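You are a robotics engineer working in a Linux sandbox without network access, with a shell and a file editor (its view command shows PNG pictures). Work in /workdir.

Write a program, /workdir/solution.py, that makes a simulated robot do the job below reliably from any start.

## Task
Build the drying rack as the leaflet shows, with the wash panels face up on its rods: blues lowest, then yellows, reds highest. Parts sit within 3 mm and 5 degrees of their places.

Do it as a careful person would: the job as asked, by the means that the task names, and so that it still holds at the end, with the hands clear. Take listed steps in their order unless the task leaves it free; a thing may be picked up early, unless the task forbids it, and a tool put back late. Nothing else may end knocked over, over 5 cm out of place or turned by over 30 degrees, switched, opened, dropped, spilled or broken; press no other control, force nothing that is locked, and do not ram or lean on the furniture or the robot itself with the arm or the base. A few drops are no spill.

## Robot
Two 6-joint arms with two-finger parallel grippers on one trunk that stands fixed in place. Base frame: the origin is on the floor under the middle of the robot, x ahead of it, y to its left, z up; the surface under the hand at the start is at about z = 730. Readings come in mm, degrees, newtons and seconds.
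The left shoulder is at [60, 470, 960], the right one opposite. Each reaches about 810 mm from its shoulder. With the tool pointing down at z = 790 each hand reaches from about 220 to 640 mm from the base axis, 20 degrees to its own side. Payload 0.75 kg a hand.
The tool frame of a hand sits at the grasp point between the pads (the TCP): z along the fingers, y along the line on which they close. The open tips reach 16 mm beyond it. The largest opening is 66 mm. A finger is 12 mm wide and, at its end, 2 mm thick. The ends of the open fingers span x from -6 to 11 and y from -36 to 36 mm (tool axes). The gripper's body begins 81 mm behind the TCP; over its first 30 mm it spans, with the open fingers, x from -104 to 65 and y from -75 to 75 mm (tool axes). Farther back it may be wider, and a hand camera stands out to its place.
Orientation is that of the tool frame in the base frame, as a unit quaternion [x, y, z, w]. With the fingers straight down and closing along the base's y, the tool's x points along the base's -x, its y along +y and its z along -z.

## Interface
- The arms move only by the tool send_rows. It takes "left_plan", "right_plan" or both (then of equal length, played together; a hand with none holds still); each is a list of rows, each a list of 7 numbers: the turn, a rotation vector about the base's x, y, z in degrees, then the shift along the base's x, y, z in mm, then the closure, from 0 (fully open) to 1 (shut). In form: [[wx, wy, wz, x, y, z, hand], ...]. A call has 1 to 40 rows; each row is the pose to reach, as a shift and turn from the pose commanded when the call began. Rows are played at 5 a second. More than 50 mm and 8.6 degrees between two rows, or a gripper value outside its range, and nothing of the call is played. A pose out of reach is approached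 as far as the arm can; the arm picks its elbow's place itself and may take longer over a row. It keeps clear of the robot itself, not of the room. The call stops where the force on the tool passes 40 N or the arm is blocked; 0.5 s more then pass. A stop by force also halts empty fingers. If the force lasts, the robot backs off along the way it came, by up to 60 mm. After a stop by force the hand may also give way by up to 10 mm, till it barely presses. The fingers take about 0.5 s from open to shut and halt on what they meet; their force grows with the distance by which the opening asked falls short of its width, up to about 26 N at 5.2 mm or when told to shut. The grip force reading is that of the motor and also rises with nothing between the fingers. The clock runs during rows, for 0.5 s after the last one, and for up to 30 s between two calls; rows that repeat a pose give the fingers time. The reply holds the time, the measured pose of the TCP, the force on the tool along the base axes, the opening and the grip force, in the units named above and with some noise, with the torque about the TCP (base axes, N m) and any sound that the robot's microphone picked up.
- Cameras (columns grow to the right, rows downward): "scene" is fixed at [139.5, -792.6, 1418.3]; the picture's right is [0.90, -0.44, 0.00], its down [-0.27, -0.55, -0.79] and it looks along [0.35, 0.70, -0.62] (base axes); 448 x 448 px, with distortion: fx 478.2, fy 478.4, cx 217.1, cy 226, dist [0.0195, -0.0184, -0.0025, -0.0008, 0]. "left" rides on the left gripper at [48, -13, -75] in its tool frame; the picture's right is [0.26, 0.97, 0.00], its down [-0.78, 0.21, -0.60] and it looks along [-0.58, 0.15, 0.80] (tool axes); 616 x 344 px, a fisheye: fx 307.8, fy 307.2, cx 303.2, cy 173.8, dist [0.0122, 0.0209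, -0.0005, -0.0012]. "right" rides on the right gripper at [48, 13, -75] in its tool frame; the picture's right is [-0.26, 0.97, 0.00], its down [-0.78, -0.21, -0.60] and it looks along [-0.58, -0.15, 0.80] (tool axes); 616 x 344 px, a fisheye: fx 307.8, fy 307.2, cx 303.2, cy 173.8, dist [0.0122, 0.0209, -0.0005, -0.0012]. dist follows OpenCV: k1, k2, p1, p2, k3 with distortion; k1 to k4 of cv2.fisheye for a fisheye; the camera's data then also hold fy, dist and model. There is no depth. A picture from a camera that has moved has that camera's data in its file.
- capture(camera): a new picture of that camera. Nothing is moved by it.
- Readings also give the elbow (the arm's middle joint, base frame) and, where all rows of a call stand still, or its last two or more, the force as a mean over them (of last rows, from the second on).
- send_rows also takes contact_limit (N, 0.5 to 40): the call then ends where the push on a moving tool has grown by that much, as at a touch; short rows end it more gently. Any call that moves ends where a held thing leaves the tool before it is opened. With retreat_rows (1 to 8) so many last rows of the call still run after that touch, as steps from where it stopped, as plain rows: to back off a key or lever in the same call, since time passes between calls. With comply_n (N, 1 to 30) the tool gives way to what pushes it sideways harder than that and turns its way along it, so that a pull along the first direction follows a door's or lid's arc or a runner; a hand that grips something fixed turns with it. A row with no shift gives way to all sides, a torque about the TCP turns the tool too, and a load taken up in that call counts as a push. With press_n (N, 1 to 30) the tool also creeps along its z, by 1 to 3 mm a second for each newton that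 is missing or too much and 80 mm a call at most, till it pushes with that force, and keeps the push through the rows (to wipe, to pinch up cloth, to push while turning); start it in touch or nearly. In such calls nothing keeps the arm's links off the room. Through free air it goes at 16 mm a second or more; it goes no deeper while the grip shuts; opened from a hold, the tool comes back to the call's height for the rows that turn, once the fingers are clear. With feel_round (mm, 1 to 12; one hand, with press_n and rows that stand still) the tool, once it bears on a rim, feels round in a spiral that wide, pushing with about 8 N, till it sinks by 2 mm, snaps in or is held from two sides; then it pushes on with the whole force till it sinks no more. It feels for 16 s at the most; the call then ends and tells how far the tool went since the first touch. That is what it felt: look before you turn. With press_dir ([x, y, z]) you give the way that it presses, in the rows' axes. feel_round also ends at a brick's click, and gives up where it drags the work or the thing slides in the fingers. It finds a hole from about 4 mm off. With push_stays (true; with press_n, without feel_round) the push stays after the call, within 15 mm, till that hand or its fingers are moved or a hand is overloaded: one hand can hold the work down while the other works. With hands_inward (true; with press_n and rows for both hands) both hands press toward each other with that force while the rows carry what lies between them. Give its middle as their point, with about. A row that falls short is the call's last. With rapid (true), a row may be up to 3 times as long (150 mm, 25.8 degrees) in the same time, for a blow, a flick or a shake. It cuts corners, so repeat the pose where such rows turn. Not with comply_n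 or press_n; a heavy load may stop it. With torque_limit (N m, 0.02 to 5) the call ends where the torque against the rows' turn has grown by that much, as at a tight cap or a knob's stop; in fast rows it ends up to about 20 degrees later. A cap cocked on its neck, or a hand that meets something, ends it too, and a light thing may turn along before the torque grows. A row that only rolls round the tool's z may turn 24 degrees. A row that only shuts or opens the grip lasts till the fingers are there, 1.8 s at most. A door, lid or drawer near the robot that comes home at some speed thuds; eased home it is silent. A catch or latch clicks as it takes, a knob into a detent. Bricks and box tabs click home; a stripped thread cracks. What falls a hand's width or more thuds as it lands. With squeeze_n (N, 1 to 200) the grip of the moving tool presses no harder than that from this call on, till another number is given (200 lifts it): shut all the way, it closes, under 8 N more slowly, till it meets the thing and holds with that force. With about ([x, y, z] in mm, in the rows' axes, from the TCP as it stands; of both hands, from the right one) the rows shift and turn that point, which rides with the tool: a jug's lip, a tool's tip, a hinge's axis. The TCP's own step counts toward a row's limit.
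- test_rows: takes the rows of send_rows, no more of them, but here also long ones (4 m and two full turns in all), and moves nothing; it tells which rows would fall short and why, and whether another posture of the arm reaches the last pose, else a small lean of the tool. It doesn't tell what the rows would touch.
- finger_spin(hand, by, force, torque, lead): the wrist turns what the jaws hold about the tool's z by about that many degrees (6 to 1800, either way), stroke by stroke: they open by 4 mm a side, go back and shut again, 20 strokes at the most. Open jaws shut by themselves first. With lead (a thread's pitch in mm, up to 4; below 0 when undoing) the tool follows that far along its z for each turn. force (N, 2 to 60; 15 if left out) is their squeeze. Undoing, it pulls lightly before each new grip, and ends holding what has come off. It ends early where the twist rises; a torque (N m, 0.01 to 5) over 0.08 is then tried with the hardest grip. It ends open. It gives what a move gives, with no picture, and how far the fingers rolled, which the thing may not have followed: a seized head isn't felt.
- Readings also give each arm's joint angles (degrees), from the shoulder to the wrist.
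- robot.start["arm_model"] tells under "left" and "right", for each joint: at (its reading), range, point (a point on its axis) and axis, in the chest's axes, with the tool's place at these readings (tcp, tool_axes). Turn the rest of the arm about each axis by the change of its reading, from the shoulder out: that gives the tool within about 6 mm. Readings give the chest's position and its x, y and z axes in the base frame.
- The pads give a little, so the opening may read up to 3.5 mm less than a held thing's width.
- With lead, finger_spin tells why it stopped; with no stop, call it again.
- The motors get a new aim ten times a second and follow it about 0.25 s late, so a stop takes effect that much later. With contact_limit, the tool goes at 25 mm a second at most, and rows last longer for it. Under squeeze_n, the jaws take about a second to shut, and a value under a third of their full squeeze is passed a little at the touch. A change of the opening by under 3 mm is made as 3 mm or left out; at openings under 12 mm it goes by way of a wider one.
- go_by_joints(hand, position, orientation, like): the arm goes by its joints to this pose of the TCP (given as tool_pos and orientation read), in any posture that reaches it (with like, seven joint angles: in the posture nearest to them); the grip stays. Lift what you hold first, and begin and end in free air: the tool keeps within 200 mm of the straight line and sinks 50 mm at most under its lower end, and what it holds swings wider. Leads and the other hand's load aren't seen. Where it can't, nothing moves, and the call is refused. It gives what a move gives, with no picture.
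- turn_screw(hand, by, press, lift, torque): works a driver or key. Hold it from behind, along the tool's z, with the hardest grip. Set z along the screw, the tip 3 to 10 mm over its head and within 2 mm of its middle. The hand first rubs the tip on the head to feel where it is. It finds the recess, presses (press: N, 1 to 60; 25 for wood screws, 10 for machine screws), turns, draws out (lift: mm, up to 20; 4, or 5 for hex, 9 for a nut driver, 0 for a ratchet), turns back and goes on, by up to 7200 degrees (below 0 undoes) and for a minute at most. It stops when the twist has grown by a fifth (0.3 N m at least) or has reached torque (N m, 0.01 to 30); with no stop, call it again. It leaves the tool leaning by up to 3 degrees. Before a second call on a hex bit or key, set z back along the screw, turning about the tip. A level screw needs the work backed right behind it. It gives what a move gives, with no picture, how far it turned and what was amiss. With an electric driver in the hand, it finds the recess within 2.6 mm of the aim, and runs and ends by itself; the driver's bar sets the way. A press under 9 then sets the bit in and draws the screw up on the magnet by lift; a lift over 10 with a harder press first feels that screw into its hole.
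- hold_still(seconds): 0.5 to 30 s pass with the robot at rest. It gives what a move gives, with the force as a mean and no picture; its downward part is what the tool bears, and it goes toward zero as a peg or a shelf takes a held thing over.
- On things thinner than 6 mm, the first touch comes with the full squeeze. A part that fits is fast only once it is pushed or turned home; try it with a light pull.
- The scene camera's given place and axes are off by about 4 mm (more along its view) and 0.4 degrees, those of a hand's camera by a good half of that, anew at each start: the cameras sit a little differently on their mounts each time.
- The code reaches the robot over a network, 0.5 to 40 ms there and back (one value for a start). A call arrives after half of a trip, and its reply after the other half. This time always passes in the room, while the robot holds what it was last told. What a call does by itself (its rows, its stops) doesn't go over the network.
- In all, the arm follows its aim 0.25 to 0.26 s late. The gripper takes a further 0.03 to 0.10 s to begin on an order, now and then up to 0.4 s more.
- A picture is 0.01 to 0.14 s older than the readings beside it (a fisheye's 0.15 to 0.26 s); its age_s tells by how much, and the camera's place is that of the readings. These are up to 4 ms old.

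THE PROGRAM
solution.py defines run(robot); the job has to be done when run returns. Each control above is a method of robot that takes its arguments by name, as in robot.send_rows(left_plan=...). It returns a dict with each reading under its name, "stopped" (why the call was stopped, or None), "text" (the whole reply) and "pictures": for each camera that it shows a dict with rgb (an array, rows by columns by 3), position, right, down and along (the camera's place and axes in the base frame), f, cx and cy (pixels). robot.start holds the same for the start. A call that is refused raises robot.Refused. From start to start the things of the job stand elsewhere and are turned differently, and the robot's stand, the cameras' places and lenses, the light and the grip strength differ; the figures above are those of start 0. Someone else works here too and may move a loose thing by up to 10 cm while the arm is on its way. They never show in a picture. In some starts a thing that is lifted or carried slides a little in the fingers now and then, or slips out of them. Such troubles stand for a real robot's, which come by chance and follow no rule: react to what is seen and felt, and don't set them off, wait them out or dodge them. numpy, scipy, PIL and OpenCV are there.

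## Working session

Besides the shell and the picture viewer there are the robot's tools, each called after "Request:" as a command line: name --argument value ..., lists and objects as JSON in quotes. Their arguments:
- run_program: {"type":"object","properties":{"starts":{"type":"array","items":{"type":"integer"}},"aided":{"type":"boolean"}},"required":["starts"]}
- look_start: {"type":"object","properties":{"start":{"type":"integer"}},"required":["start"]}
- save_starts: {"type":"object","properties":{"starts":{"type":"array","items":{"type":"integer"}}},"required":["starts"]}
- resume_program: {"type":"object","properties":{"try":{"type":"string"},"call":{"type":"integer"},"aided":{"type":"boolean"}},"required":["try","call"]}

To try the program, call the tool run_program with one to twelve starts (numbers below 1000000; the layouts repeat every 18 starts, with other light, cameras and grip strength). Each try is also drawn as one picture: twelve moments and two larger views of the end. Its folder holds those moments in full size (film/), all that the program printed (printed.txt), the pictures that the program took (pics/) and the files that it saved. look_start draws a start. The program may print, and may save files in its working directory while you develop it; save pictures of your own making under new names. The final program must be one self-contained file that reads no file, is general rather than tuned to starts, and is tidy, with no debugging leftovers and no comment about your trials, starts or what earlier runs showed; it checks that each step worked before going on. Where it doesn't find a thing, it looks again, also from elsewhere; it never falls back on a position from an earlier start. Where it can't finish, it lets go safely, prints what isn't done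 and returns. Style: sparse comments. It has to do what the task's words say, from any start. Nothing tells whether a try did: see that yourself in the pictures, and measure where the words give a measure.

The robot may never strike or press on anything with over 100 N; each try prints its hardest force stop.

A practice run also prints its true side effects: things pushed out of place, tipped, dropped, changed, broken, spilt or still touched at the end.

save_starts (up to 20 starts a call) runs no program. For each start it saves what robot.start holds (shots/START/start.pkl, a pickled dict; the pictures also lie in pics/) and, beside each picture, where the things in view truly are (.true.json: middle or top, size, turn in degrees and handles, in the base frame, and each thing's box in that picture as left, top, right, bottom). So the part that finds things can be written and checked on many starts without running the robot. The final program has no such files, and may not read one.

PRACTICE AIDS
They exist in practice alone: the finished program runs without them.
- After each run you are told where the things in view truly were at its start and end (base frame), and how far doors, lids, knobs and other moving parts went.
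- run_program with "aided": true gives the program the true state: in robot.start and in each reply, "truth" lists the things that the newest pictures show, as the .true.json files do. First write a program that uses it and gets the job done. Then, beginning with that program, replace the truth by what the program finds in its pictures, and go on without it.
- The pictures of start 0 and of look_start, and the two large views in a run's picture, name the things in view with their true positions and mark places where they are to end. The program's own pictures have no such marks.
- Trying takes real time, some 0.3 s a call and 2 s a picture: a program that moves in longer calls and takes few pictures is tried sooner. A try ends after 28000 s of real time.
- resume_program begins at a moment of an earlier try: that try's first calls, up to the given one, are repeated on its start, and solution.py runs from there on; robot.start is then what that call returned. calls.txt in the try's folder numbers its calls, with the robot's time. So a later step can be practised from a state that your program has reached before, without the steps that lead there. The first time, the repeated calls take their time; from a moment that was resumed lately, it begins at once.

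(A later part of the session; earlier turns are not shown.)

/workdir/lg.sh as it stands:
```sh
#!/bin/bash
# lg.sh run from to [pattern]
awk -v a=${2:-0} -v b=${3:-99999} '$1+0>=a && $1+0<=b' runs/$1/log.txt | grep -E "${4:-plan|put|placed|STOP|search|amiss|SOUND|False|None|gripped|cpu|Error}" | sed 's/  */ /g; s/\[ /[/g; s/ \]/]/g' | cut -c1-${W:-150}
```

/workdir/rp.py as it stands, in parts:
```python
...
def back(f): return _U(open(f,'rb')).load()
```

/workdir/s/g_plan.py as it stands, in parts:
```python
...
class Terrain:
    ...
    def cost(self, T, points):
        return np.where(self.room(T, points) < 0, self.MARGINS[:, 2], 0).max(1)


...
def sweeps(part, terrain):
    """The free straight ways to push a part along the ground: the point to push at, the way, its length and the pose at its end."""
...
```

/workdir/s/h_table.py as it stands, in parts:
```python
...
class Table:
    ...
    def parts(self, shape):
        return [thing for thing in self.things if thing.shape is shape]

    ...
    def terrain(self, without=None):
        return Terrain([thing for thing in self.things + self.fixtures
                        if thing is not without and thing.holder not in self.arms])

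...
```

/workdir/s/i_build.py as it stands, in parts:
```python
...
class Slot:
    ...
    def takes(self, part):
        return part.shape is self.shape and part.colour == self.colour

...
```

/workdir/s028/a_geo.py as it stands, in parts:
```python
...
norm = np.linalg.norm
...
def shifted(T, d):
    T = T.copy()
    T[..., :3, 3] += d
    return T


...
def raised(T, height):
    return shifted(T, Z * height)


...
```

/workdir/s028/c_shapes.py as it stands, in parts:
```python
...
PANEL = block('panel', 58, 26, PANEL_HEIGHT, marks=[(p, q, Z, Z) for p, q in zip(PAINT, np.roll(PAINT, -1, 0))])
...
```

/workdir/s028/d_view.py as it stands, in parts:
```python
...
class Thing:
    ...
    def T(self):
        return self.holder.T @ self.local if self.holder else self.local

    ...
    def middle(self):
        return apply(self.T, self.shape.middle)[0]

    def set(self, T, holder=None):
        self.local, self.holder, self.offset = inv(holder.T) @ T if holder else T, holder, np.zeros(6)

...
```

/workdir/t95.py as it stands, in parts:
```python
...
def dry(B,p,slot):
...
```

```bash
cd /workdir && cat s/i_build.py
```

```text
# ---------------------------------------------------------------- the job

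# Tool poses of the left hand for the first look: x, y, z, yaw, tilt, lean. The right hand mirrors them.
SURVEY = np.array([(340, 140, 970, 0, 0, 0), (420, 120, 930, 0, -18, 0), (430, 150, 930, -60, -5, 0),
                   (400, 70, 910, -10, 20, 15), (330, 170, 920, -90, -15, 0), (300, 60, 920, 20, -20, -15),
                   (320, 280, 920, 0, -22, 0), (480, 260, 920, -10, -20, 0), (400, 280, 920, 65, -5, 0),
                   (460, 440, 920, 0, -18, 0), (310, 460, 930, 10, -10, 10), (480, 430, 920, -75, 10, 0)])
PARK = np.array([300, 330, 970, 0, 0, 0])
# Parts are let go this high above their places: the soft arm would shake the rack if it touched it.
FALL = {SIDE: PEG_HEIGHT + 4.5, CAP: PEG_HEIGHT + 4.5, ROD: NOTCH_DEPTH + 2, PANEL: 4.5}
# The axes along which nothing guides a part, and where to aim next if it misses the pegs.
LOOSE = {SIDE: np.zeros(3), CAP: np.zeros(3), ROD: Y, PANEL: X + Y}
# Seen from the robot's side, a panel seems this much farther away than it is.
PANEL_BIAS = 0.6
DITHER = np.array([0 * X, 0 * X, 1.5 * X, -1.5 * X, 3 * X, -3 * X])


def mirrored(arm, row):
    x, y, z, *turn = row * [1, arm.side, 1, arm.side, 1, arm.side]
    return hand_pose((x, y, z), *turn)


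class Slot:
    """A place on the rack, in the base's frame."""

    def __init__(self, shape, x, y, z, yaw=0, colour=None, below=None):
        self.shape, self.local, self.colour, self.below = shape, pose((x, y, z), rot(Z * yaw)), colour, below

    def __str__(self):
        x, y, z = self.local[:3, 3]
        where = ('far' if x > 0 else 'near') if self.shape is ROD else 'left' if y > 0 else 'right'
        return f'the {where} {self.colour + " " if self.colour else ""}{self.shape.name}, {z:.0f} mm up'

    def takes(self, part):
        return part.shape is self.shape and part.colour == self.colour

    def miss(self, local):
        """How far a pose in the base's frame is from this place."""
        if self.shape is ROD:
            axis = local[:3, 0] * np.sign(local[1, 0])
            return np.r_[local[:3, 3] - self.local[:3, 3], angle(Y, axis) * unit(np.cross(Y, axis))]
        return min((gap(T, self.local) for T in local @ symmetries(self.shape)), key=lambda d: norm(d[3:]))

    def fits(self, local, leeway):
        miss = self.miss(local)
        loose = miss[:3] * LOOSE[self.shape]
        return norm(loose) < leeway and norm(miss[:2] - loose[:2]) < 4 and abs(miss[2]) < 2.2 and norm(miss[3:5]) < 2 and abs(miss[5]) < 3.5


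def leaflet_steps():
    steps, stacks = [], [None, None]
    for level, colours in enumerate((('ultramarine', 'phthalo'), ('gamboge', 'lemon'), ('scarlet', 'rose'), None)):
        floor = BASE_HEIGHT + level * SIDE_HEIGHT
        stacks = [Slot(SIDE if colours else CAP, 0, y, floor, below=below) for y, below in zip((STACK_Y, -STACK_Y), stacks)]
        steps.append(stacks)
        if colours:
            axis = floor + SIDE_HEIGHT - NOTCH_DEPTH + ROD_RADIUS
            steps.append([Slot(ROD, x, 0, axis, 90) for x in (NOTCH_X, -NOTCH_X)])
            steps.append([Slot(PANEL, PANEL_BIAS, y, axis + ROD_RADIUS, colour=c) for y, c in zip((PANEL_Y, -PANEL_Y), colours)])
    return steps


class Stuck(Exception):
    """The job can't go on."""


class Builder:
    def __init__(self, robot):
        self.arms = [Arm(robot, 'left', 1), Arm(robot, 'right', -1)]
        self.table, self.steps = Table(self.arms), leaflet_steps()
        self.slots = [slot for step in self.steps for slot in step]
        self.move, self.lost = None, []

    # ------------------------------------------------------------ moving

    def outline(self, arm):
        hand = hand_points(round(arm.opening))
        return np.vstack([hand, apply(arm.load.local, arm.load.shape.skin)]) if arm.load else hand

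    def above(self, arm, T, margin=Terrain.TRAVEL, points=None):
        """The lowest pose from T upward that keeps this margin."""
        room = self.table.terrain().room(T[None], self.outline(arm) if points is None else points)[0, margin]
        return arm.within_reach(raised(T, max(0, -room)))

    def travel(self, arm, T):
        """Up, across as low as is safe, and down; the other arm makes way first."""
        for other in self.arms:
            if other is not arm and norm(gap(other.meant, mirrored(other, PARK))) > 20:
                self.cross(other, mirrored(other, PARK))
        self.cross(arm, T)

    def cross(self, arm, T):
        start, terrain, points = arm.meant, self.table.terrain(), self.outline(arm)
        for extra in range(0, 200, 10):
            height = max(start[2, 3], T[2, 3]) + extra
            a, b = (arm.within_reach(raised(P, height - P[2, 3])) for P in (start, T))
            path = arm.arc(arm.joints(a), arm.joints(b), 10)
            if terrain.room(np.array([arm.pose_at(q) for q in path]), points)[:, Terrain.TRAVEL].min() >= 0 or height > 990:
                break
        up = arm.line(start, a, 25) + [arm.joints(a)] if height > start[2, 3] + 3 else []
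        down = [path[-1]] + arm.line(b, T, 22) if height > T[2, 3] + 3 else []
        arm.play(up + arm.arc(arm.joints(a), path[-1], 30) + down + [arm.joints(T)] * 2)
        arm.learn()

    # ------------------------------------------------------------ looking

    def survey(self, rows):
        views = []
        for arm in self.arms:
            for row in rows:
                self.travel(arm, self.above(arm, mirrored(arm, row)))
                views.append(self.table.picture(arm))
        return views

    def look_at(self, point, earlier, square_to=None):
        """A picture of this point, from another direction than the earlier views, and square to an axis if one is given."""
        terrain, found, yaws = self.table.terrain(), [], range(-120, 121, 30) if square_to is None else range(-48, 49, 6)
        seen_from = np.array([view.camera()[:3, 3] - point for view in earlier] or [-Z])
        screens = [thing for thing in self.table.things if thing.holder not in self.arms
                   and not inside(apply(inv(thing.T), point), thing.shape.body, 3).any()]
        for arm in [arm for arm in self.arms if arm.load] or self.arms:
            lens = LENS * [1, arm.side, 1]
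            poses = np.array([hand_pose(point, yaw, tilt) @ pose(unit(lens) * far - lens)
                              for yaw, tilt, far in grid(yaws, range(-28, 22, 7), (160, 190, 240, 290))])
            cost = arm.strain(poses) + np.where(terrain.room(poses, self.outline(arm))[:, Terrain.TRAVEL] < 0, np.inf, 0)
            eyes = apply(poses, [lens])[:, 0] - point
            cost += np.maximum(norm(eyes, axis=1), 190 if square_to is None else 0) / 25 + angle(eyes, Z) / 15
            cost += np.maximum(0, 40 - angle(eyes[:, None], seen_from).min(1)) / 3 + norm(poses[:, :3, 3] - arm.T[:3, 3], axis=1) / 200
            cost += 4 * sum(hidden(None, point + X * dx, eyes + point, screens) for dx in (-4, 0, 4))
            cost += 0 if square_to is None else np.abs(angle(eyes, square_to) - 88) / 1.5
            found.append((cost.min(), arm, poses[cost.argmin()]))
        cost, arm, T = min(found, key=lambda entry: entry[0])
        if not np.isfinite(cost):
            return []
        self.travel(arm, T)
        return [self.look(arm)]

    def look(self, arm):
        view = self.table.picture(arm)
        self.table.align(view)
        log('  look', view.number, arm.name, view.slack, self.table.base.offset[[0, 1, 5]], *['%s%d/%d' % (t.shape.name[0], 100 * s @ c / c.sum(), c.sum()) for t in self.table.things for s, c in [support(t, [view], self.table.things)] if c.sum() > 20])  # dev
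        VIEWS.append((view, [(t, t.local, t.holder) for t in self.table.things]))  # dev
        return view

    def take_stock(self):
        table = self.table
        for attempt in range(3):
            views = self.survey(SURVEY + np.array([12, -12, 8, 8, 0, 0]) * attempt)
            if table.calibrate(views):
                break
        else:
            raise Stuck('the base was not found')
        table.find_all(views, False)
        table.refine(views)
        table.find_leaflet(views)
        for arm in self.arms:
            arm.blur = 1.2
        table.find_all(views, False)
        doubtful = []
        for _ in range(3):
            for point in doubtful:
                views += self.look_at(point, views[-2:])
            doubtful = table.find_all(views, True)
        table.name_panels(views)
        table.note_stands()

    def search(self, shape, point):
        """Looks for a missing part at this point, then around it, then everywhere; says whether it turned up."""
        table, views, places = self.table, [], [point, point, point]
        log('search', shape.name, point)  # dev
        for turn, radius in enumerate((150, 230, 230, 1000)):
            area = np.clip(point[:2] + [[-radius], [radius]], *table.area())
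            for place in places if turn < 3 else []:
                views += self.look_at(place, views)
            views += self.survey(SURVEY) if turn == 3 else []
            if turn == 1:
                for part in self.near(point, loose_only=True):
                    if self.seen(part, views) is False:
                        self.lose(part)
            count = len(table.things)
            places = table.find(shape, views, area, True) if views else []
            SEARCHES.append((len(REC), shape, area, list(views), [(t.shape, t.T) for t in table.things[:count]]))  # dev
            found = table.things[count:]
            for part in found:
                table.name_panels(views)
                neighbours = dict.fromkeys(self.near(point) + self.near(part.middle))
                self.inspect(part, [other for other in neighbours if other is not part], views[-3:])
            if any(part in table.things for part in found):
                return True
            places += [point * [1, 1, 0] + Z * MAT_Z + rot(Z * (a + 45 * turn)) @ X * 90 for a in (0, 120, 240)]
        return False

    def near(self, point, loose_only=False):
        """The parts around a point that a falling thing may have hit."""
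        exposed = [] if loose_only else self.exposed()
        return [part for part in self.table.things[2:] if (part in exposed or not self.slot_of(part))
                and norm((apply(part.T, part.shape.skin) - point)[:, :2], axis=1).min() < 80]

    def lose(self, part):
        self.table.things.remove(part)
        self.lost.append((part.shape, part.middle))

    def seen(self, part, views):
        """Refits a part if the views bear it out; None if they show too little of it."""
        start, things, offset = part.local, self.table.things, 0
        if part.shape is ROD and part.holder:
            centred = shifted(start, -Y * start[1, 3])
            offset = rod_offset(part.holder.T @ centred, views, [thing for thing in things if thing is not part])
            fit(part, [start if offset is None else centred @ pose(X * offset)], IN_NOTCH, views, things)
        elif fit(part, [start], RESTING, views, things).min() < 0.65:
            starts = [shifted(start, d) for d in grid((0, -4, 4), (0, -4, 4), [0])]
            fit(part, starts + (on_pegs(start) if part in self.table.rack() else []), RESTING, views, things)
        if part.shape is CAP and len(views) > 1 and not self.slot_of(part):
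            fit_roll(part, views, things)
        verdict = True if part.shape is ROD and part.holder and self.table.pinned(part) else borne_out([part], views, things)
        verdict = None if verdict and offset is None else verdict
        log('  seen', part.shape.name, verdict, 100 * support(part, views, things)[0], support(part, views, things)[1], gap(part.local, start), part.local[:3, 3])  # dev
        if not verdict:
            part.local = start
        elif not part.holder:
            self.table.lift_out(part)
        return verdict

    def check_base(self, views):
        """Finds the base again if it has been moved; says whether it was in its place."""
        table, fresh = self.table, []
        if borne_out(table.rack(), views, table.things) is not False:
            return True
        log('base amiss')  # dev
        for turn in range(6):
            fresh += self.look_at(table.base.middle + rot(Z * 72 * turn) @ X * 70 * (turn > 0), fresh)
            if turn and table.find_base(fresh, table.rack() if turn < 4 else [table.base]):
                return False
        raise Stuck('the base was lost')

    def inspect(self, part, neighbours=(), views=()):
        """Checks where a part is and that its neighbours have stayed, from more sides while there is doubt."""
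        table, views, doubtful = self.table, list(views), [part, *neighbours]
        for turn in range(3):
            first, earlier = doubtful[0], list(views)
            if first.shape is ROD:
                for outward in (-first.T[:3, 0], first.T[:3, 0]):
                    views += self.look_at(first.middle + outward * 103, earlier, outward)
            else:
                views += self.look_at(first.middle, earlier)
            if not self.check_base(views):
                views = self.look_at(first.middle, [])
            if part.holder:
                table.align_to_rack(views, first)
            verdicts = {other: self.seen(other, views) for other in doubtful}
            doubtful = [other for other, verdict in verdicts.items()
                        if verdict is False or not self.slot_of(other) and (other.holder and turn == 0 or other.shape is CAP and len(views) < 2)
                        or verdict is None and (other is part or other.shape is ROD and part.shape in (PANEL, ROD))]
            if not doubtful:
                return
        for other in doubtful:
            if verdicts[other] is False:
                self.lose(other)

    def measure_load(self, move, view):
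        """Refits the held part, which may have slid down or swung between the pads; says whether it is still held well."""
        part, things, clear = move.part, self.table.things, True
        if part.shape is ROD:
            return True
        start, (down, doubt) = part.local, move.play()
        shares = fit(part, [move.held], doubt, [view], things, (4, 3, 2))
        if shares[support(part, [view], things)[1] > 12].min(initial=1) < 0.72:
            starts = [shifted(about(PADS, Y * pitch) @ move.held, down * drop)
                      for drop, pitch in grid(range(0, 19 if part.shape is SIDE else 10, 3), (0, -5, 5, -11, 11))]
            shares = fit(part, [start, part.local] + starts, doubt, [view], things, (7, 5, 4, 3, 2))
            if borne_out([part], [view], things) is not True:
                part.local, clear = start, part.shape is not SIDE
        log('  in hand', 100 * shares, support(part, [view], self.table.things)[1], gap(move.arm.T @ part.local, move.arm.T @ move.held), move.sag(move.held), clear)  # dev
        return clear and move.sag(move.held) < 4.5

    def steady(self, move):
< truncated lines 277-429 >
...1.2 * tool[:3, 2] / tool[2, 2] * (X + Y) if shape is PANEL else DITHER[misses] * (shape is not ROD)
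            tool = shifted(tool, lead + Z * FALL[shape])
            if self.hover(move, tool, 0.65):
                log('  put', gap(part.T, T))  # dev
                if norm(gap(tool, arm.T)[:3]) < 3 and (LOOSE[shape].any() or self.drop_onto_pegs(move, T)):
                    T = shifted(T, (gap(part.T, T)[:3] - lead) * LOOSE[shape])
                    break
                misses += 1
        self.release(arm, move.grasp.opening)
        neighbours = self.exposed() if final else []
        part.set(T, self.table.base if final else None)
        part.leeway, part.tries = LEEWAY[shape] - max(0, 0.5 - 0.2 * part.tries), part.tries + final
        if shape is PANEL and move.origin[1][2, 2] < 0 < T[2, 2]:
            # Its back didn't tell which end the label is at.
            return self.lose(part)
        self.inspect(part, [other for other in neighbours if other is not part])
        log('  placed', move.slot.miss(inv(self.table.base.T) @ part.T) if final else part.middle)  # dev

    def push_pose(self, rod, end, narrow):
        """The best cost, arm and pose from which an opening finger brings this end of a rod to its place."""
        target, found = rod.holder.T @ pose(rod.local[:3, 3] * [1, 0, 1] + end * ROD.high[0] * Y), []
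        turns = np.array([pose(R=rot(-Y * tilt) @ rot(-X * end * lean) @ DOWN) for tilt, lean in grid(span(-10, 50, 10), span(26, 46, 5))])
        for arm, distance in itertools.product(self.arms, (15, 10, 6)):
            opening = min(round(narrow + 2.3 * (abs(rod.local[1, 3]) + distance)), 56)
            poses = target @ turns @ pose(Z * 1.5 - TIP + end * (opening / 2 + 2) * Y)
            cost = awkwardness(arm, poses @ pose(end * 4 * Y), opening - 8, self.table.terrain(rod)) + 30 / distance
            found.append((cost.min(), arm, poses[cost.argmin()]))
        return min(found, key=lambda entry: entry[0])

    def push_rod(self, rod, slot):
        """Slides a rod back along its notches with the back of an opening finger, which is steadier than the arm."""
        base, narrow = self.table.base, 13
        offset = slot.miss(inv(base.T) @ rod.T)[1]
        rod.set(base.T @ shifted(slot.local, Y * offset), base)
        end = np.sign(offset)
        cost, arm, T = self.push_pose(rod, end, narrow)
        log('push', str(slot), offset, cost, arm.name)  # dev
        if not np.isfinite(cost) or rod.tries > 8:
            rod.leeway = 2.7
            return False
        hover, arm.asked, rod.tries = self.above(arm, T, Terrain.SWAY, hand_points(narrow)), narrow, rod.tries + 1
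        self.travel(arm, self.above(arm, hover, points=hand_points(WIDE)))
        reached = self.reach_down(arm, hover, T, 0.8)
        if reached:
            self.look(arm)
            shut, wide = end * apply(inv(base.T) @ arm.T, TIP - end * np.outer([2, 2 + WIDE / 2], Y))[:, 1] - ROD.high[0] - arm.overrun
            for short in np.arange(int(abs(offset) / 1.4), -1, -1) * 3.2:
                arm.grip(WIDE * shut / (shut - wide) - short, 2)
            log('  pushed', arm.asked, arm.opening, gap(arm.T, T))  # dev
            rod.local = slot.local
        self.release(arm, narrow)
        self.inspect(rod, [part for part in self.exposed() if part.shape in (ROD, PANEL) and part is not rod])
        arm.overrun -= reached * np.clip(0.6 * end * rod.local[1, 3], -1, 1.5)
        log('  rod at', rod.local[1, 3])  # dev
        return True

    def sweep(self, part, slot):
        """Pushes a hemmed-in part with shut fingers to where it can be gripped; says whether there was a way."""
        terrain, crowded, start, found = self.table.terrain(part), self.table.terrain(), part.T, []
        plan, depth = self.plan([part], slot, True, part.T), 7 if part.shape is PANEL else 2
        hands = np.array([hand_pose(Z, *turn) @ pose(-TIP) for turn in grid(span(-90, 90, 30), span(-40, 20, 20), span(-40, 40, 20))])
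        hands = raised(hands, 6 - apply(hands, hand_points(0))[..., 2:].min(1))
        for rear, way, length, end in sweeps(part, terrain):
            part.set(end)
            onward = plan.pick(part, self.table, [])[0] + length / 30
            part.set(start)
            for arm in self.arms if np.isfinite(onward) else []:
                cost = np.max([awkwardness(arm, shifted(hands, rear + way * ahead), 0, terrain if ahead > -12 else crowded)
                               for ahead in span(-12, length, 12)], 0)
                found.append((cost.min() + onward, arm, shifted(hands[cost.argmin()], rear - 12 * way - depth * Z), way, length, end))
        cost, arm, T, way, length, end = min(found, key=lambda entry: entry[0], default=[np.inf] * 6)
        log('sweep', cost, len(found), *([arm.name, T[:3, 3], T[:3, 2], way, length] if found else []))  # dev
        if cost > 130:
            return False
        hover, arm.asked = self.above(arm, T, Terrain.SWAY, hand_points(0)), 0
        self.travel(arm, self.above(arm, hover, points=hand_points(WIDE)))
        if self.reach_down(arm, hover, T, 1.3):
            for ahead in (length + 12, length + 6):
                arm.slide(shifted(T, way * ahead), 6)
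                log('  swept', gap(arm.T, arm.meant))  # dev
            part.set(end)
            part.since = self.table.pictures + 1
        self.release(arm, 0)
        self.inspect(part, [other for other in self.near(part.middle) if other is not part])
        return True

    def recover(self, arm, move):
        """After a stop: puts down what is still held, or finds what has fallen and checks what it may have hit."""
        part, table = arm.load, self.table
        if part and arm.opening > move.grasp.width - 5:
            arm.slide(arm.within_reach(raised(arm.T, 30)), 8)
        else:
            self.release(arm, max(arm.opening, 30))
        if move and move.arm.load:
            self.put(move)
        elif part:
            floor = np.median(table.terrain(part).under(apply(part.T, part.shape.skin))[:, 0])
            part.set(raised(part.T, floor + 10 - part.middle[2]))
            self.lose(part)

    # ------------------------------------------------------------ deciding

    def slot_of(self, part):
        local = inv(self.table.base.T) @ part.T
        return next((slot for slot in self.slots if slot.takes(part) and slot.fits(local, part.leeway)), None)

    def filled(self):
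        """The parts that sit in their slots, by slot."""
        slots = {self.slot_of(part): part for part in self.table.things[2:] if part.holder not in self.arms}
        return {slot: slots[slot] for slot in self.slots if slot in slots}

    def exposed(self):
        return list(self.filled().values())[-4:]

    def goal(self, slot):
        below = self.filled().get(slot.below)
        return below.T @ pose(Z * SIDE_HEIGHT) if below else self.table.base.T @ slot.local

    def plan(self, parts, slot, with_berths, start):
        table, shape, berths = self.table, parts[0].shape, []
        terrain = table.terrain(parts[0] if slot and len(parts) == 1 else None)
        tipping = shape is CAP and start[2, 2] < 0.7 or shape is PANEL and start[2, 2] < -0.3
        if with_berths:
            # To tip a cap the hand leans so far that its body has room only beside the mat.
            at_rim, fallen = tipping and shape is CAP, FACE_DOWN if shape is PANEL else LYING
            yaws = range(0, 360, 30) if tipping else range(-60, 61, 15) if shape is PANEL else range(0, 180, 15)
            berths += table.berths(shape, terrain, bool(slot), UPRIGHT, yaws, at_rim)
            if shape is SIDE or tipping:
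                berths += table.berths(shape, terrain, bool(slot), fallen, range(0, 360, 30), at_rim)[::2 - tipping]
            elif slot and shape is PANEL:
                berths += table.perches(slot.local[2, 3], terrain)
            berths += [(self.goal(other), 0) for step in self.steps if slot in step and shape is ROD
                       for other in step if other is not slot and other not in self.filled()]
        berths = [(T, penalty) for T, penalty in berths if slot or norm((T - start)[:2, 3]) > 110]
        if not berths and not slot:
            raise Stuck('no free place on the mat')
        return Plan(self.arms, shape, self.goal(slot) if slot else None, berths, terrain, tipping)

    def next_move(self, step):
        """The slot to work on and the parts that may go there; a stray part on the rack goes first."""
        table, filled = self.table, self.filled()
        for slot, part in filled.items():
            part.set(table.base.T @ nudged(slot.local, slot.miss(inv(table.base.T) @ part.T) * [1, 1, 0, 0, 0, 1]), table.base)
            part.leeway = max(part.leeway, LEEWAY[part.shape])
        due = self.slots[:self.slots.index(step[-1]) + 1]
        strays = [part for part in table.things[2:] if table.on_rack(part) and self.slot_of(part) not in due]
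        waiting = [slot for slot in step if slot not in filled]
        if strays:
            part = max(strays, key=lambda part: part.middle[2])
            free = [slot for slot in waiting if slot.takes(part) and not any(
                inside(apply(inv(self.goal(slot)) @ other.T, other.shape.skin), slot.shape.body, 2).any()
                for other in strays if other is not part)]
            return min(free, key=lambda slot: norm(self.goal(slot)[:3, 3] - part.middle), default=None), [part]
        slot = waiting[0]
        taken = [filled.get(other) for other in self.slots[:self.slots.index(slot)]]
        return slot, [part for part in table.things[2:] if slot.takes(part) and part not in taken]

    def choose(self, slot, parts, avoid):
        """The easiest move, if any, that brings one of these parts toward the slot, or with no slot out of the way."""
        parts = [part for part in parts if not self.table.pinned(part)]
        if not parts:
            return None
        if parts[0].shape is CAP:
            parts = [part for part in parts if part.T[2, 2] > 0.7] or parts
        for berths in (False, True) if slot else (True,):
            plan = self.plan(parts, slot, berths, parts[0].T)
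            # The parts nearest to the rack go first, to leave room around it.
            cost, move = min((plan.pick(part, self.table, avoid) for part in parts),
                             key=lambda entry: entry[0] + min(norm(entry[1].part.middle - self.table.base.middle), 270) / 25)
            if cost < 16:
                break
        move.slot = slot
        log('plan', str(slot), cost, move.direct, move.arm.name, 'from', move.part.middle, 'grasp', gap(move.grasp.pose, pose(R=DOWN)), move.grasp.opening)  # dev
        return move if np.isfinite(cost) else None

    def make_room(self, parts, avoid):
        """A move that clears away something that hems these parts in."""
        movable = [other for other in self.table.things[2:] if not self.slot_of(other)] + self.exposed()[-1:]
        points = np.vstack([apply(part.T, part.shape.skin) for part in parts])
        distances = {other: norm(apply(other.T, other.shape.skin)[:, None] - points, axis=2).min()
                     for other in movable if other not in parts}
        for other in sorted(distances, key=distances.get)[:3]:
            if distances[other] < 60 and (move := self.choose(None, [other], avoid)):
                return move
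        raise Stuck(f'a {parts[0].shape.name} is out of reach')

    def advance(self, step, avoid):
        """Finds what is missing, or else makes one move."""
        if self.lost:
            shape, point = self.lost[0]
            if len(self.table.parts(shape)) < PARTS[shape] and not (self.search(shape, point) or self.search(shape, point + 30 * X)):
                raise Stuck(f'a {shape.name} was lost')
            del self.lost[0]
            return
        for rod, slot in itertools.product(self.table.parts(ROD), self.slots):
            slid = slot.takes(rod) and slot not in self.filled() and slot.fits(inv(self.table.base.T) @ rod.T, 12)
            if slid and (self.push_rod(rod, slot) or slot in self.filled()):
                return
        slot, parts = self.next_move(step)
        if not parts:
            if not self.search(slot.shape, self.table.base.middle):
                raise Stuck(f'a {slot.shape.name} was not found')
            return
        move = self.choose(slot, parts, avoid)
        if not move and any(self.sweep(part, slot) for part in parts if not self.table.pinned(part)):
            return
        move = self.move = move or self.make_room(parts, avoid)
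        avoid.append((move.arm, move.grasp))
        if not self.pick(move):
            return
        view, move.may_put_back = self.look(move.arm), len(avoid) < 4
        held_well, shift = self.measure_load(move, view), self.measure_shift(move, view)
        if move.may_put_back and (not held_well or shift > 6 or move.rolled()):
            self.put_back(move)
        else:
            self.put(move)
            if norm(move.part.T[:3, 3] - move.origin[1][:3, 3]) > 8:
                avoid.clear()

    def build(self):
        self.take_stock()
        rounds, avoid, stopped, unchecked = {}, [], None, [step for step in self.steps if step[0].shape is ROD]
        while (step := next((step for step in self.steps if not self.filled().keys() >= set(step)), None)) or unchecked:
            current = (step or unchecked[0])[0]
            rounds[current] = rounds.get(current, 0) + 1
            if rounds[current] > 30:
                raise Stuck('the parts would not sit')
            try:
                if stopped:
                    self.recover(stopped, self.move)
                    stopped = None
                elif step:
                    self.advance(step, avoid)
                else:
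                    # The rods slide easily, so they are measured once more at the end.
                    first, *others = [self.filled()[slot] for slot in unchecked.pop(0)]
                    self.inspect(first, others)
            except Halted as halt:
                stopped = halt.arm

    def finish(self):
        """Puts back what is still held, and takes the hands away."""
        for arm in self.arms:
            for attempt in range(3):
                try:
                    if arm.load and arm.opening > 3:
                        self.put_back(self.move)
                    if arm.load:
                        self.release(arm, self.move.grasp.opening)
                    self.cross(arm, mirrored(arm, PARK))
                    break
                except (Halted, Stuck):
                    continue


def run(robot):
    builder = Builder(robot)
    try:
        builder.build()
    except (Stuck, Halted, robot.Refused) as reason:
        filled = builder.filled() if builder.table.base else {}
        print(f'Stopped: {reason}. Not in place:', '; '.join(str(slot) for slot in builder.slots if slot not in filled))
    builder.finish()
```

```bash
cd /workdir && sed -n 276,430p s/i_build.py
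```

```text
    def steady(self, move):
        """Whether the held part has stayed where it was in the fingers."""
        if move.part.shape is ROD or move.alarms > 3:
            return True
        before = move.part.local
        self.measure_load(move, self.table.picture(move.arm))
        slid, move.part.local = move.sag(before) > 2.5, before
        move.alarms += slid
        if slid: log('  SLID')  # dev
        return not slid

    def measure_shift(self, move, view):
        """How far the part sits along the fingers from where it was meant to: it may have been moved just before the grip."""
        part, things = move.part, self.table.things
        if part.shape is ROD:
            return 0
        start, plain = part.local, evidence(part, [view], things)
        starts = [move.held @ pose(X * (apply(inv(move.held), PADS)[0, 0] - x)) for x in span(part.shape.low[0], part.shape.high[0], 4)]
        shares = fit(part, [start] + starts, move.play(2)[1], [view], things, (4, 3, 2))
        shift = (inv(move.held) @ part.local)[0, 3]
        log('  scan', shift, evidence(part, [view], things) - plain, 100 * shares)  # dev
        if evidence(part, [view], things) < plain + min(5 + abs(shift) / 2, 10) or shares.min() < 0.48:
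            part.local, shift = start, 0
        move.held, move.origin = move.held @ pose(X * shift), (move.origin[0], move.origin[1] @ pose(X * shift))
        return abs(shift)

    # ------------------------------------------------------------ handling

    def pick(self, move):
        arm, part, grasp = move.arm, move.part, move.grasp
        part.local = part.local @ move.symmetry
        self.travel(arm, self.above(arm, raised(part.T @ move.lean @ grasp.pose @ pose(Z * -25), 40)))
        before, view = part.T, self.look(arm)
        if not self.seen(part, [view]):
            self.inspect(part)
        if part not in self.table.things or norm(gap(part.T, before)) > 4:
            return False
        T = raised(part.T @ move.lean @ grasp.pose, -grasp.press)
        arm.asked = grasp.opening
        top = apply(part.T, part.shape.body.reshape(-1, 3))[:, 2].max()
        hover = raised(T, max(self.above(arm, T, Terrain.SWAY, hand_points(grasp.opening))[2, 3] - T[2, 3], top + 3 - apply(T, TIP)[0, 2]))
        self.travel(arm, raised(hover, 15))
        if self.reach_down(arm, hover, T, grasp.leeway):
            move.origin = arm.T, part.T
            if self.lift(move):
                return True
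        self.release(arm, grasp.opening)
        return False

    def lift(self, move):
        """Shuts the fingers and lifts the part, if it is between them."""
        arm, part, grasp = move.arm, move.part, move.grasp
        arm.grip(0, 5)
        log('  gripped', arm.opening, gap(part.T @ grasp.pose, arm.T))  # dev
        if not -4.5 < arm.opening - grasp.width < 2:
            return False
        # The pads centre the part and square it to the hand.
        contact = grasp.contact
        nominal = inv(grasp.pose) @ contact
        shift = gap(inv(arm.T) @ part.T @ contact, nominal) * [1, 0, 1, 0, 1, 0]
        move.held = nudged(nominal, shift) @ inv(contact)
        part.holder, part.local, arm.load = arm, move.held, part
        arm.slide(arm.within_reach(raised(arm.T, 30)), 8)
        return True

    def reach_down(self, arm, hover, T, tolerance):
        """Lowers the open fingers to T; says whether they got there."""
        lead = np.zeros(3)
        for attempt in range(4):
            arm.settle(shifted(hover, lead * [1, 1, 0]), 1.3 * tolerance)
            arm.slide(shifted(T, lead), 6)
            miss = gap(T, arm.T)[:3]
            log('  down', gap(T, arm.T))  # dev
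            if norm(miss) < tolerance * (2.7 + 0.3 * attempt):
                return True
            lead = np.clip(lead + 0.7 * miss, -4, 4)
            arm.slide(hover, 8)
            if norm(miss) > 8:
                break
        return False

    def release(self, arm, opening):
        part, arm.load = arm.load, None
        if part:
            part.set(part.T)
            part.since = self.table.pictures + 1
        arm.grip(opening, 4)
        if abs(arm.T[2, 1]) > 0.75:
            arm.slide(arm.meant @ pose(Z * -20), 4)
        arm.slide(arm.within_reach(raised(arm.meant, 28)), 8)
        self.cross(arm, self.above(arm, arm.meant, points=hand_points(WIDE)))
        arm.asked = WIDE

    def destination(self, move):
        """The tool's pose at the held part's next place, that place, and whether it is its slot."""
        for berths in (False, True) if move.slot else (True,):
            cost, release, T, final = self.plan([move.part], move.slot, berths, move.origin[1]).put(move)
            if cost < (25 if move.direct else 9):
                break
        log('  to', final, cost, T[:3, 3])  # dev
        return (release @ inv(move.part.local), T, final) if np.isfinite(cost) else (*move.origin, False)

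    def hover(self, move, tool, tolerance):
        """Settles at a pose, after a trial a little higher up, unless the held part slides."""
        arm, steady = move.arm, functools.partial(self.steady, move)
        self.travel(arm, raised(tool, 20))
        return arm.settle(raised(tool, 5), 4, steady) and arm.settle(tool, tolerance, steady) and steady()

    def set_down(self, move, tool):
        arm = move.arm
        if not self.hover(move, self.above(arm, tool, Terrain.SWAY), 1.5):
            return False
        arm.slide(self.above(arm, tool, Terrain.TOUCH, hand_points(round(arm.opening) + 8)), 5)
        return True

    def put_back(self, move):
        move.alarms = np.inf
        self.set_down(move, move.origin[0])
        self.release(move.arm, move.grasp.opening)
        move.part.set(move.origin[1])
        self.inspect(move.part)

    def drop_onto_pegs(self, move, T):
        """Lets the part fall between barely opened fingers; takes it up again if it has stayed on the pegs."""
        arm, part = move.arm, move.part
        arm.grip(move.grasp.width + 4.5, 4)
        view, before = self.look(arm), part.T
        starts = [T] + on_pegs(raised(before, gap(T, before)[2]))
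        fit(part, [inv(arm.T) @ start for start in starts], (1.5, 1, 1, 1, 1, 1), [view], self.table.things, (7, 5, 4, 3, 2))
        log('  caged', gap(part.T, T), 100 * support(part, [view], self.table.things)[0], support(part, [view], self.table.things)[1])  # dev
        if gap(part.T, T)[2] < 3:
            return True
        stands = part.T
        arm.slide(raised(arm.meant, gap(stands, before)[2]), 3)
        part.local = inv(arm.T) @ stands
        return not self.lift(move)

    def put(self, move):
        """Brings the held part to its slot, or to a berth: on the way, or if it won't go in."""
        arm, part, shape, misses = move.arm, move.part, move.part.shape, 0
        while True:
            move.slot = move.slot if misses < len(DITHER) and not move.rolled() else None
            self.travel(arm, self.above(arm, self.destination(move)[0] @ pose(SIGHT * -100)))
            view = self.look(arm)
            if not self.measure_load(move, view) and move.may_put_back:
                return self.put_back(move)
            self.check_base([view])
            tool, T, final = self.destination(move)
            if not final:
                if self.set_down(move, raised(tool, FALL[PANEL] * (T[2, 3] > MAT_Z + SIDE_HEIGHT))):
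                    break
                continue
            # A panel runs on a little the way that tilted fingers point.
            lead = 1.2 * tool[:3, 2] / tool[2, 2] * (X + Y) if shape is PANEL else DITHER[misses] * (shape is not ROD)
            tool = shifted(tool, lead + Z * FALL[shape])
```

```bash
cd /workdir && W=170 ./lg.sh 030_start118 0 200 | cut -c1-170 | head -70; cat ed.py mk.py | head -70
```

```text
0 plan the right lemon panel, 88 mm up inf True left from [449.1 -44.5 744.5] grasp [3. 0. 11.5 0. 0. 0.] 66.0
0 plan None 6.3 False right from [313.8 -96.7 753.5] grasp [3. 0. 11.5 0. 0. 0.] 66.0
8 gripped 51.1 [0.6 -0.5 1. 0.1 -0. 0.2]
10 to False 1.3 [465. -182.4 752.]
12 to False 1.3 [465. -182.4 752.]
24 placed [464.9 -182.5 753.7]
24 plan the right lemon panel, 88 mm up inf True left from [449.1 -44.5 744.5] grasp [3. 0. 11.5 0. 0. 0.] 66.0
34 seen rod None [114.8 50.] [7. 0.] [0. 0. 0. -0. -0. 0.] [28.2 1.2 83.5]
34 seen rod None [126.4 134.1] [22. 24.] [0.1 -0. -0. 0. 0. 0.] [-27.5 -0. 83.5]
36 seen rod None [114.8 50.] [7. 0.] [0. 0. 0. -0. -0. 0.] [28.2 1.2 83.5]
36 seen rod None [128.3 146.5] [31. 24.] [0. -0. -0. 0. 0. 0.] [-27.5 -0. 83.5]
41 plan the right lemon panel, 88 mm up 22.8 True left from [416.8 -34.7 743.6] grasp [-49.6 0. 18.7 0. -12. 0.] 60.0
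48 gripped 51.1 [0.3 0. 0.8 0.3 0.2 -0.2]
62 put [0.1 0.7 5. 0. 0.1 0.3]
67 seen rod None [114.9 138.6] [36. 22.] [0. 0. -0. -0. -0. 0.] [28. 1. 83.5]
67 seen rod None [128.9 87.8] [36. 12.] [-0.1 -0. -0. -0. -0. 0.] [-27.6 -0.5 83.5]
71 placed [0.2 0.5 0.5 -0. -0. -0.2]
73 cpu 56.7
def sub(f,a,b,n=1):
    f=f if '/' in f or '.' in f else __import__('glob').glob(f'/workdir/s/{f}_*.py')[0]
    s=open(f).read();assert a in s,(f,a);open(f,'w').write(s.replace(a,b) if n==0 else s.replace(a,b,n))
def cut(f,a,b,new=''):
    f=f if '/' in f or '.' in f else __import__('glob').glob(f'/workdir/s/{f}_*.py')[0]
    s=open(f).read();i=s.index(a);j=s.index(b,i) if b else len(s);open(f,'w').write(s[:i]+new+s[j:])
# mk.py dev [patch code] | final
import sys,glob,re
src=''.join(open(f).read() for f in sorted(glob.glob('/workdir/s/*.py')))
if sys.argv[1]=='final':
    src=''.join(l for l in src.splitlines(True) if not l.rstrip().endswith('# dev'))
else:
    src+='''

import pickle,collections,traceback,time as _t
np.set_printoptions(precision=1,suppress=True,linewidth=220)
VIEWS=collections.deque(maxlen=1);SEARCHES=collections.deque(maxlen=0);REC=[];LOGF=None
def log(*a):
    print(len(REC),*[('%.1f'%x if isinstance(x,(float,np.floating)) else x) for x in a],file=LOGF,flush=True)
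def _slim(o):
    o=dict(o)
    if 'pictures' in o: o['pictures']={k:{a:b for a,b in p.items() if a!='rgb'} for k,p in o['pictures'].items()}
    return o
class _Rec:
    def __init__(s,r): s.r=r;s.start=r.start;s.Refused=r.Refused
    def __getattr__(s,n):
        def f(**k):
            o=getattr(s.r,n)(**k);REC.append((n,k,_slim(o)))
            if o.get('stopped'): log('STOPPED',o['stopped'])
            if 'sound' in o.get('text','').lower() or 'thud' in o.get('text',''): log('SOUND',[l for l in o['text'].splitlines() if 'sound' in l.lower() or 'thud' in l])
            return o
        return f
_run=run
def run(robot):
    global LOGF
    LOGF=open('log.txt','w');t0=_t.process_time()
    try: _run(_Rec(robot))
    except Exception: log(traceback.format_exc());print(traceback.format_exc()[-300:])
    pickle.dump((_slim(robot.start),REC),open('rec.pkl','wb'));log('cpu',_t.process_time()-t0)
'''+(sys.argv[2] if len(sys.argv)>2 else '')+'\n'
open('/workdir/solution.py','w').write(src);compile(src,'s','exec');print(len(src.splitlines()),'lines')
```

```bash
cd /workdir && ls st | tr '\n' ' '; cat t95.py; cat t96.py | head -40; cat gen.py
```

```text
026_start75_208.pkl 026_start78_9999.pkl 026_start79_9999.pkl 026_start82_9999.pkl 026_start84_9999.pkl 027_start118_547.pkl 028_start201_80.pkl 028_start207_203.pkl 028_start210_1064.pkl b023_start42_705.pkl b023_start46_1012.pkl b42.pkl ba020_start42.pkl ba020_start49.pkl f024_start57_730.pkl f024_start57_742.pkl f024_start59_1005.pkl f024_start59_1018.pkl f024_start59_1266.pkl f024_start59_1286.pkl f024_start59_1330.pkl f024_start59_1344.pkl f024_start59_1580.pkl f024_start59_960.pkl f024_start59_975.pkl f024_start59_987.pkl f024_start63_714.pkl f024_start65_1075.pkl f024_start65_1100.pkl f024_start65_1241.pkl f024_start65_651.pkl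 f024_start65_750.pkl f024_start65_771.pkl h024_start57.pkl h024_start58.pkl h024_start59.pkl h024_start63.pkl h024_start64.pkl h024_start65.pkl h026_start78.pkl h026_start79.pkl h026_start82.pkl h026_start84.pkl lean89.pkl s020_start37_919.pkl s020_start44_265.pkl s020_start45_627.pkl s020_start50_375.pkl s022_start45_64.pkl s022_start51_583.pkl v025_73.pkl v45.pkl views_022_start44.pkl views_022_start45.pkl views_022_start49.pkl exec(open('rp.py').read())
def dry(B,p,slot):
    for k in range(5):
        t0=time.time();m=B.choose(slot,[p],[])
        if not m: 
            tr=B.travel;B.travel=None
            try: print('sweep',B.sweep(p,slot))
            except TypeError: print('would sweep %.0fs'%(time.time()-t0))
            B.travel=tr;return
        arm=m.arm;p.local=p.local@m.symmetry;m.origin=p.T@m.grasp.pose,p.T;arm.q=arm.joints(m.origin[0]);p.holder,p.local=arm,inv(m.grasp.pose)
        tool,T,final=B.destination(m);print('   tool z',m.origin[0][:3,2],'->',tool[:3,2],'part up',T[:3,2],T[:3,0],'%.0fs'%(time.time()-t0));p.set(T)
        if final: return
if __name__=='__main__':
    B,V=back('st/028_start207_203.pkl');tb=B.table
    p=[t for t in tb.parts(PANEL) if t.T[2,2]<0][0];dry(B,p,[s for s in B.slots if s.takes(p)][0])
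    B,V=back('st/028_start201_80.pkl');tb=B.table
    p=[t for t in tb.parts(SIDE) if abs(t.T[2,2])<.5][0];dry(B,p,B.slots[0])
exec(open('rp.py').read())
B,V=back('st/028_start207_203.pkl');tb=B.table
p=[t for t in tb.parts(PANEL) if t.T[2,2]<0][0];slot=[s for s in B.slots if s.takes(p)][0]
plan=B.plan([p],slot,True,p.T);up=(plan.places[:,2,2]>0)&~plan.is_goal;print(up.sum(),(~up).sum())
picks=plan.costs(plan.places,plan.terrain).min(1);puts=plan.costs(raised(plan.releases,plan.drops[:,0]),plan.terrain).min(1)
for h,(arm,g) in enumerate(plan.holds):
    if not g.seats and arm.name=='right' and abs(g.pose[0,2])>.55:
        T=plan.releases[up]@g.pose
        print(g.contact[0,3],g.pose[:3,2],g.press,'put %.1f'%puts[up,h].min(),'strain %.1f'%arm.strain(T).min(),'pick %.1f'%picks[~up,h].min(),T[0,:3,2],plan.terrain.room(T[:50],hand_points(66))[:,0].max())
print(len([g for g in grasps(PANEL) if not g.seats]))
# gen.py st/STATE.pkl N_more_slots -> pr.txt: patch that restores the builder (for resume_program) and stops after N more slots
exec(open('rp.py').read())
import base64,zlib
B,V=back(sys.argv[1]);tb=B.table
names={v:k for k,v in dict(BODY=BODY,MAT=MAT,BASE=BASE,SIDE=SIDE,ROD=ROD,PANEL=PANEL,CAP=CAP,LEAFLET=LEAFLET).items()};names[STANDS[ROD][0]]='STANDS[ROD][0]';names[STANDS[PANEL][0]]='STANDS[PANEL][0]'
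d=lambda t:(names[t.shape],t.T.tolist(),t.colour,t.holder is tb.base,t.leeway)
S=dict(arms=[(a.error.tolist(),a.slack.tolist(),a.blur,float(a.overrun)) for a in B.arms],things=[d(t) for t in tb.things],fix=[d(t) for t in tb.fixtures],stands=[(names[s],T.tolist()) for s,T in tb.stands],lost=[(names[s],p.tolist()) for s,p in B.lost])
S['things']=[(a,b,c,bool(e),None if l is None else float(l)) for a,b,c,e,l in S['things']]
open('pr.txt','w').write(f'''S_={S!r}
def take_stock(self):
    tb=self.table
    for a,(e,s,b,o) in zip(self.arms,S_['arms']): a.error,a.slack,a.blur,a.overrun=np.array(e),np.array(s),b,o
    def mk(n,T,c,h,l):
        t=Thing(eval(n),np.array(T));t.colour,t.leeway=c,l
        if h: t.set(t.T,tb.things[1])
        return t
    for x in S_['things']: tb.things.append(mk(*x))
    tb.fixtures=[mk(*x) for x in S_['fix']];tb.mat,tb.base=tb.things[:2];tb.stands=[(eval(n),np.array(T)) for n,T in S_['stands']]
    self.lost=[(eval(n),np.array(p)) for n,p in S_['lost']];self.until=len(self.filled())+{int(sys.argv[2])}
Builder.take_stock=take_stock
_adv=Builder.advance
def advance(self,step,avoid):
    if len(self.filled())>=self.until and not self.lost: print('test done');self.slots=[];raise Stuck('x')
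    return _adv(self,step,avoid)
Builder.advance=advance
''')
```

```bash
cd /workdir && export OMP_NUM_THREADS=1 && cat > t97.py <<'E'
exec(open('t95.py').read().split("if __name__")[0])
B,V=back('st/027_start118_547.pkl');tb=B.table
print('base',tb.base.T[:3,3],tb.base.shape.low,tb.base.shape.high)
for t in tb.things[2:]:
    if norm(t.middle[:2]-[449,-44])<170: print(t.shape.name,t.colour,t.middle,t.T[:3,0])
p=[t for t in tb.parts(PANEL) if t.colour=='lemon'][0];slot=[s for s in B.slots if s.takes(p)][0]
q=[t for t in tb.parts(PANEL) if norm(t.middle[:2]-[313.8,-96.7])<10][0];q.set(shifted(q.T,[151,-86,0]))
ter=tb.terrain(p)
for rear,way,length,end in sweeps(p,ter): print(way,length,end[:3,3],ter.cost(raised(end,5)[None],p.shape.skin))
dry(B,p,slot)
E
python t97.py 2>&1 | tail -40
```

```text
base [455.7 102.8 742. ] [ -70. -110.    0.] [ 70.  110.   17.5]
panel phthalo [455.7  68.  796. ] [ 1. -0. -0.]
panel rose [313.8 -96.7 753.5] [ 1. -0. -0.]
side None [455.7  12.5 813.5] [ 1. -0. -0.]
cap None [338.3  21.1 751. ] [-0. -1.  0.]
rod None [483.9 103.9 825.5] [ 0.  1. -0.]
rod None [483.7 101.9 789.5] [ 0.  1. -0.]
rod None [427.8 101.3 789.5] [ 0.  1. -0.]
side None [455.2  12.2 777.5] [ 1. -0. -0.]
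rod None [428.1 103.  825.5] [ 0.  1. -0.]
panel lemon [449.1 -44.5 744.5] [ 1. -0. -0.]
[ 1.   0.2 -0. ] 30 [478.1 -37.1 742. ] [4.]
[-1.  0. -0.] 30 [419.1 -44.2 742. ] [inf]
[-1.   0.3 -0. ] 30 [420.2 -36.4 742. ] [4.]
plan the right lemon panel, 88 mm up inf True left from [449.1 -44.5 744.5] grasp [ 3.   0.  11.5  0.   0.   0. ] 66.0
sweep 25.1 4 right [513.6 -67.6 759.3] [ 0.5  0.1 -0.9] [-1.   0.3 -0. ] 30
would sweep 12s
```

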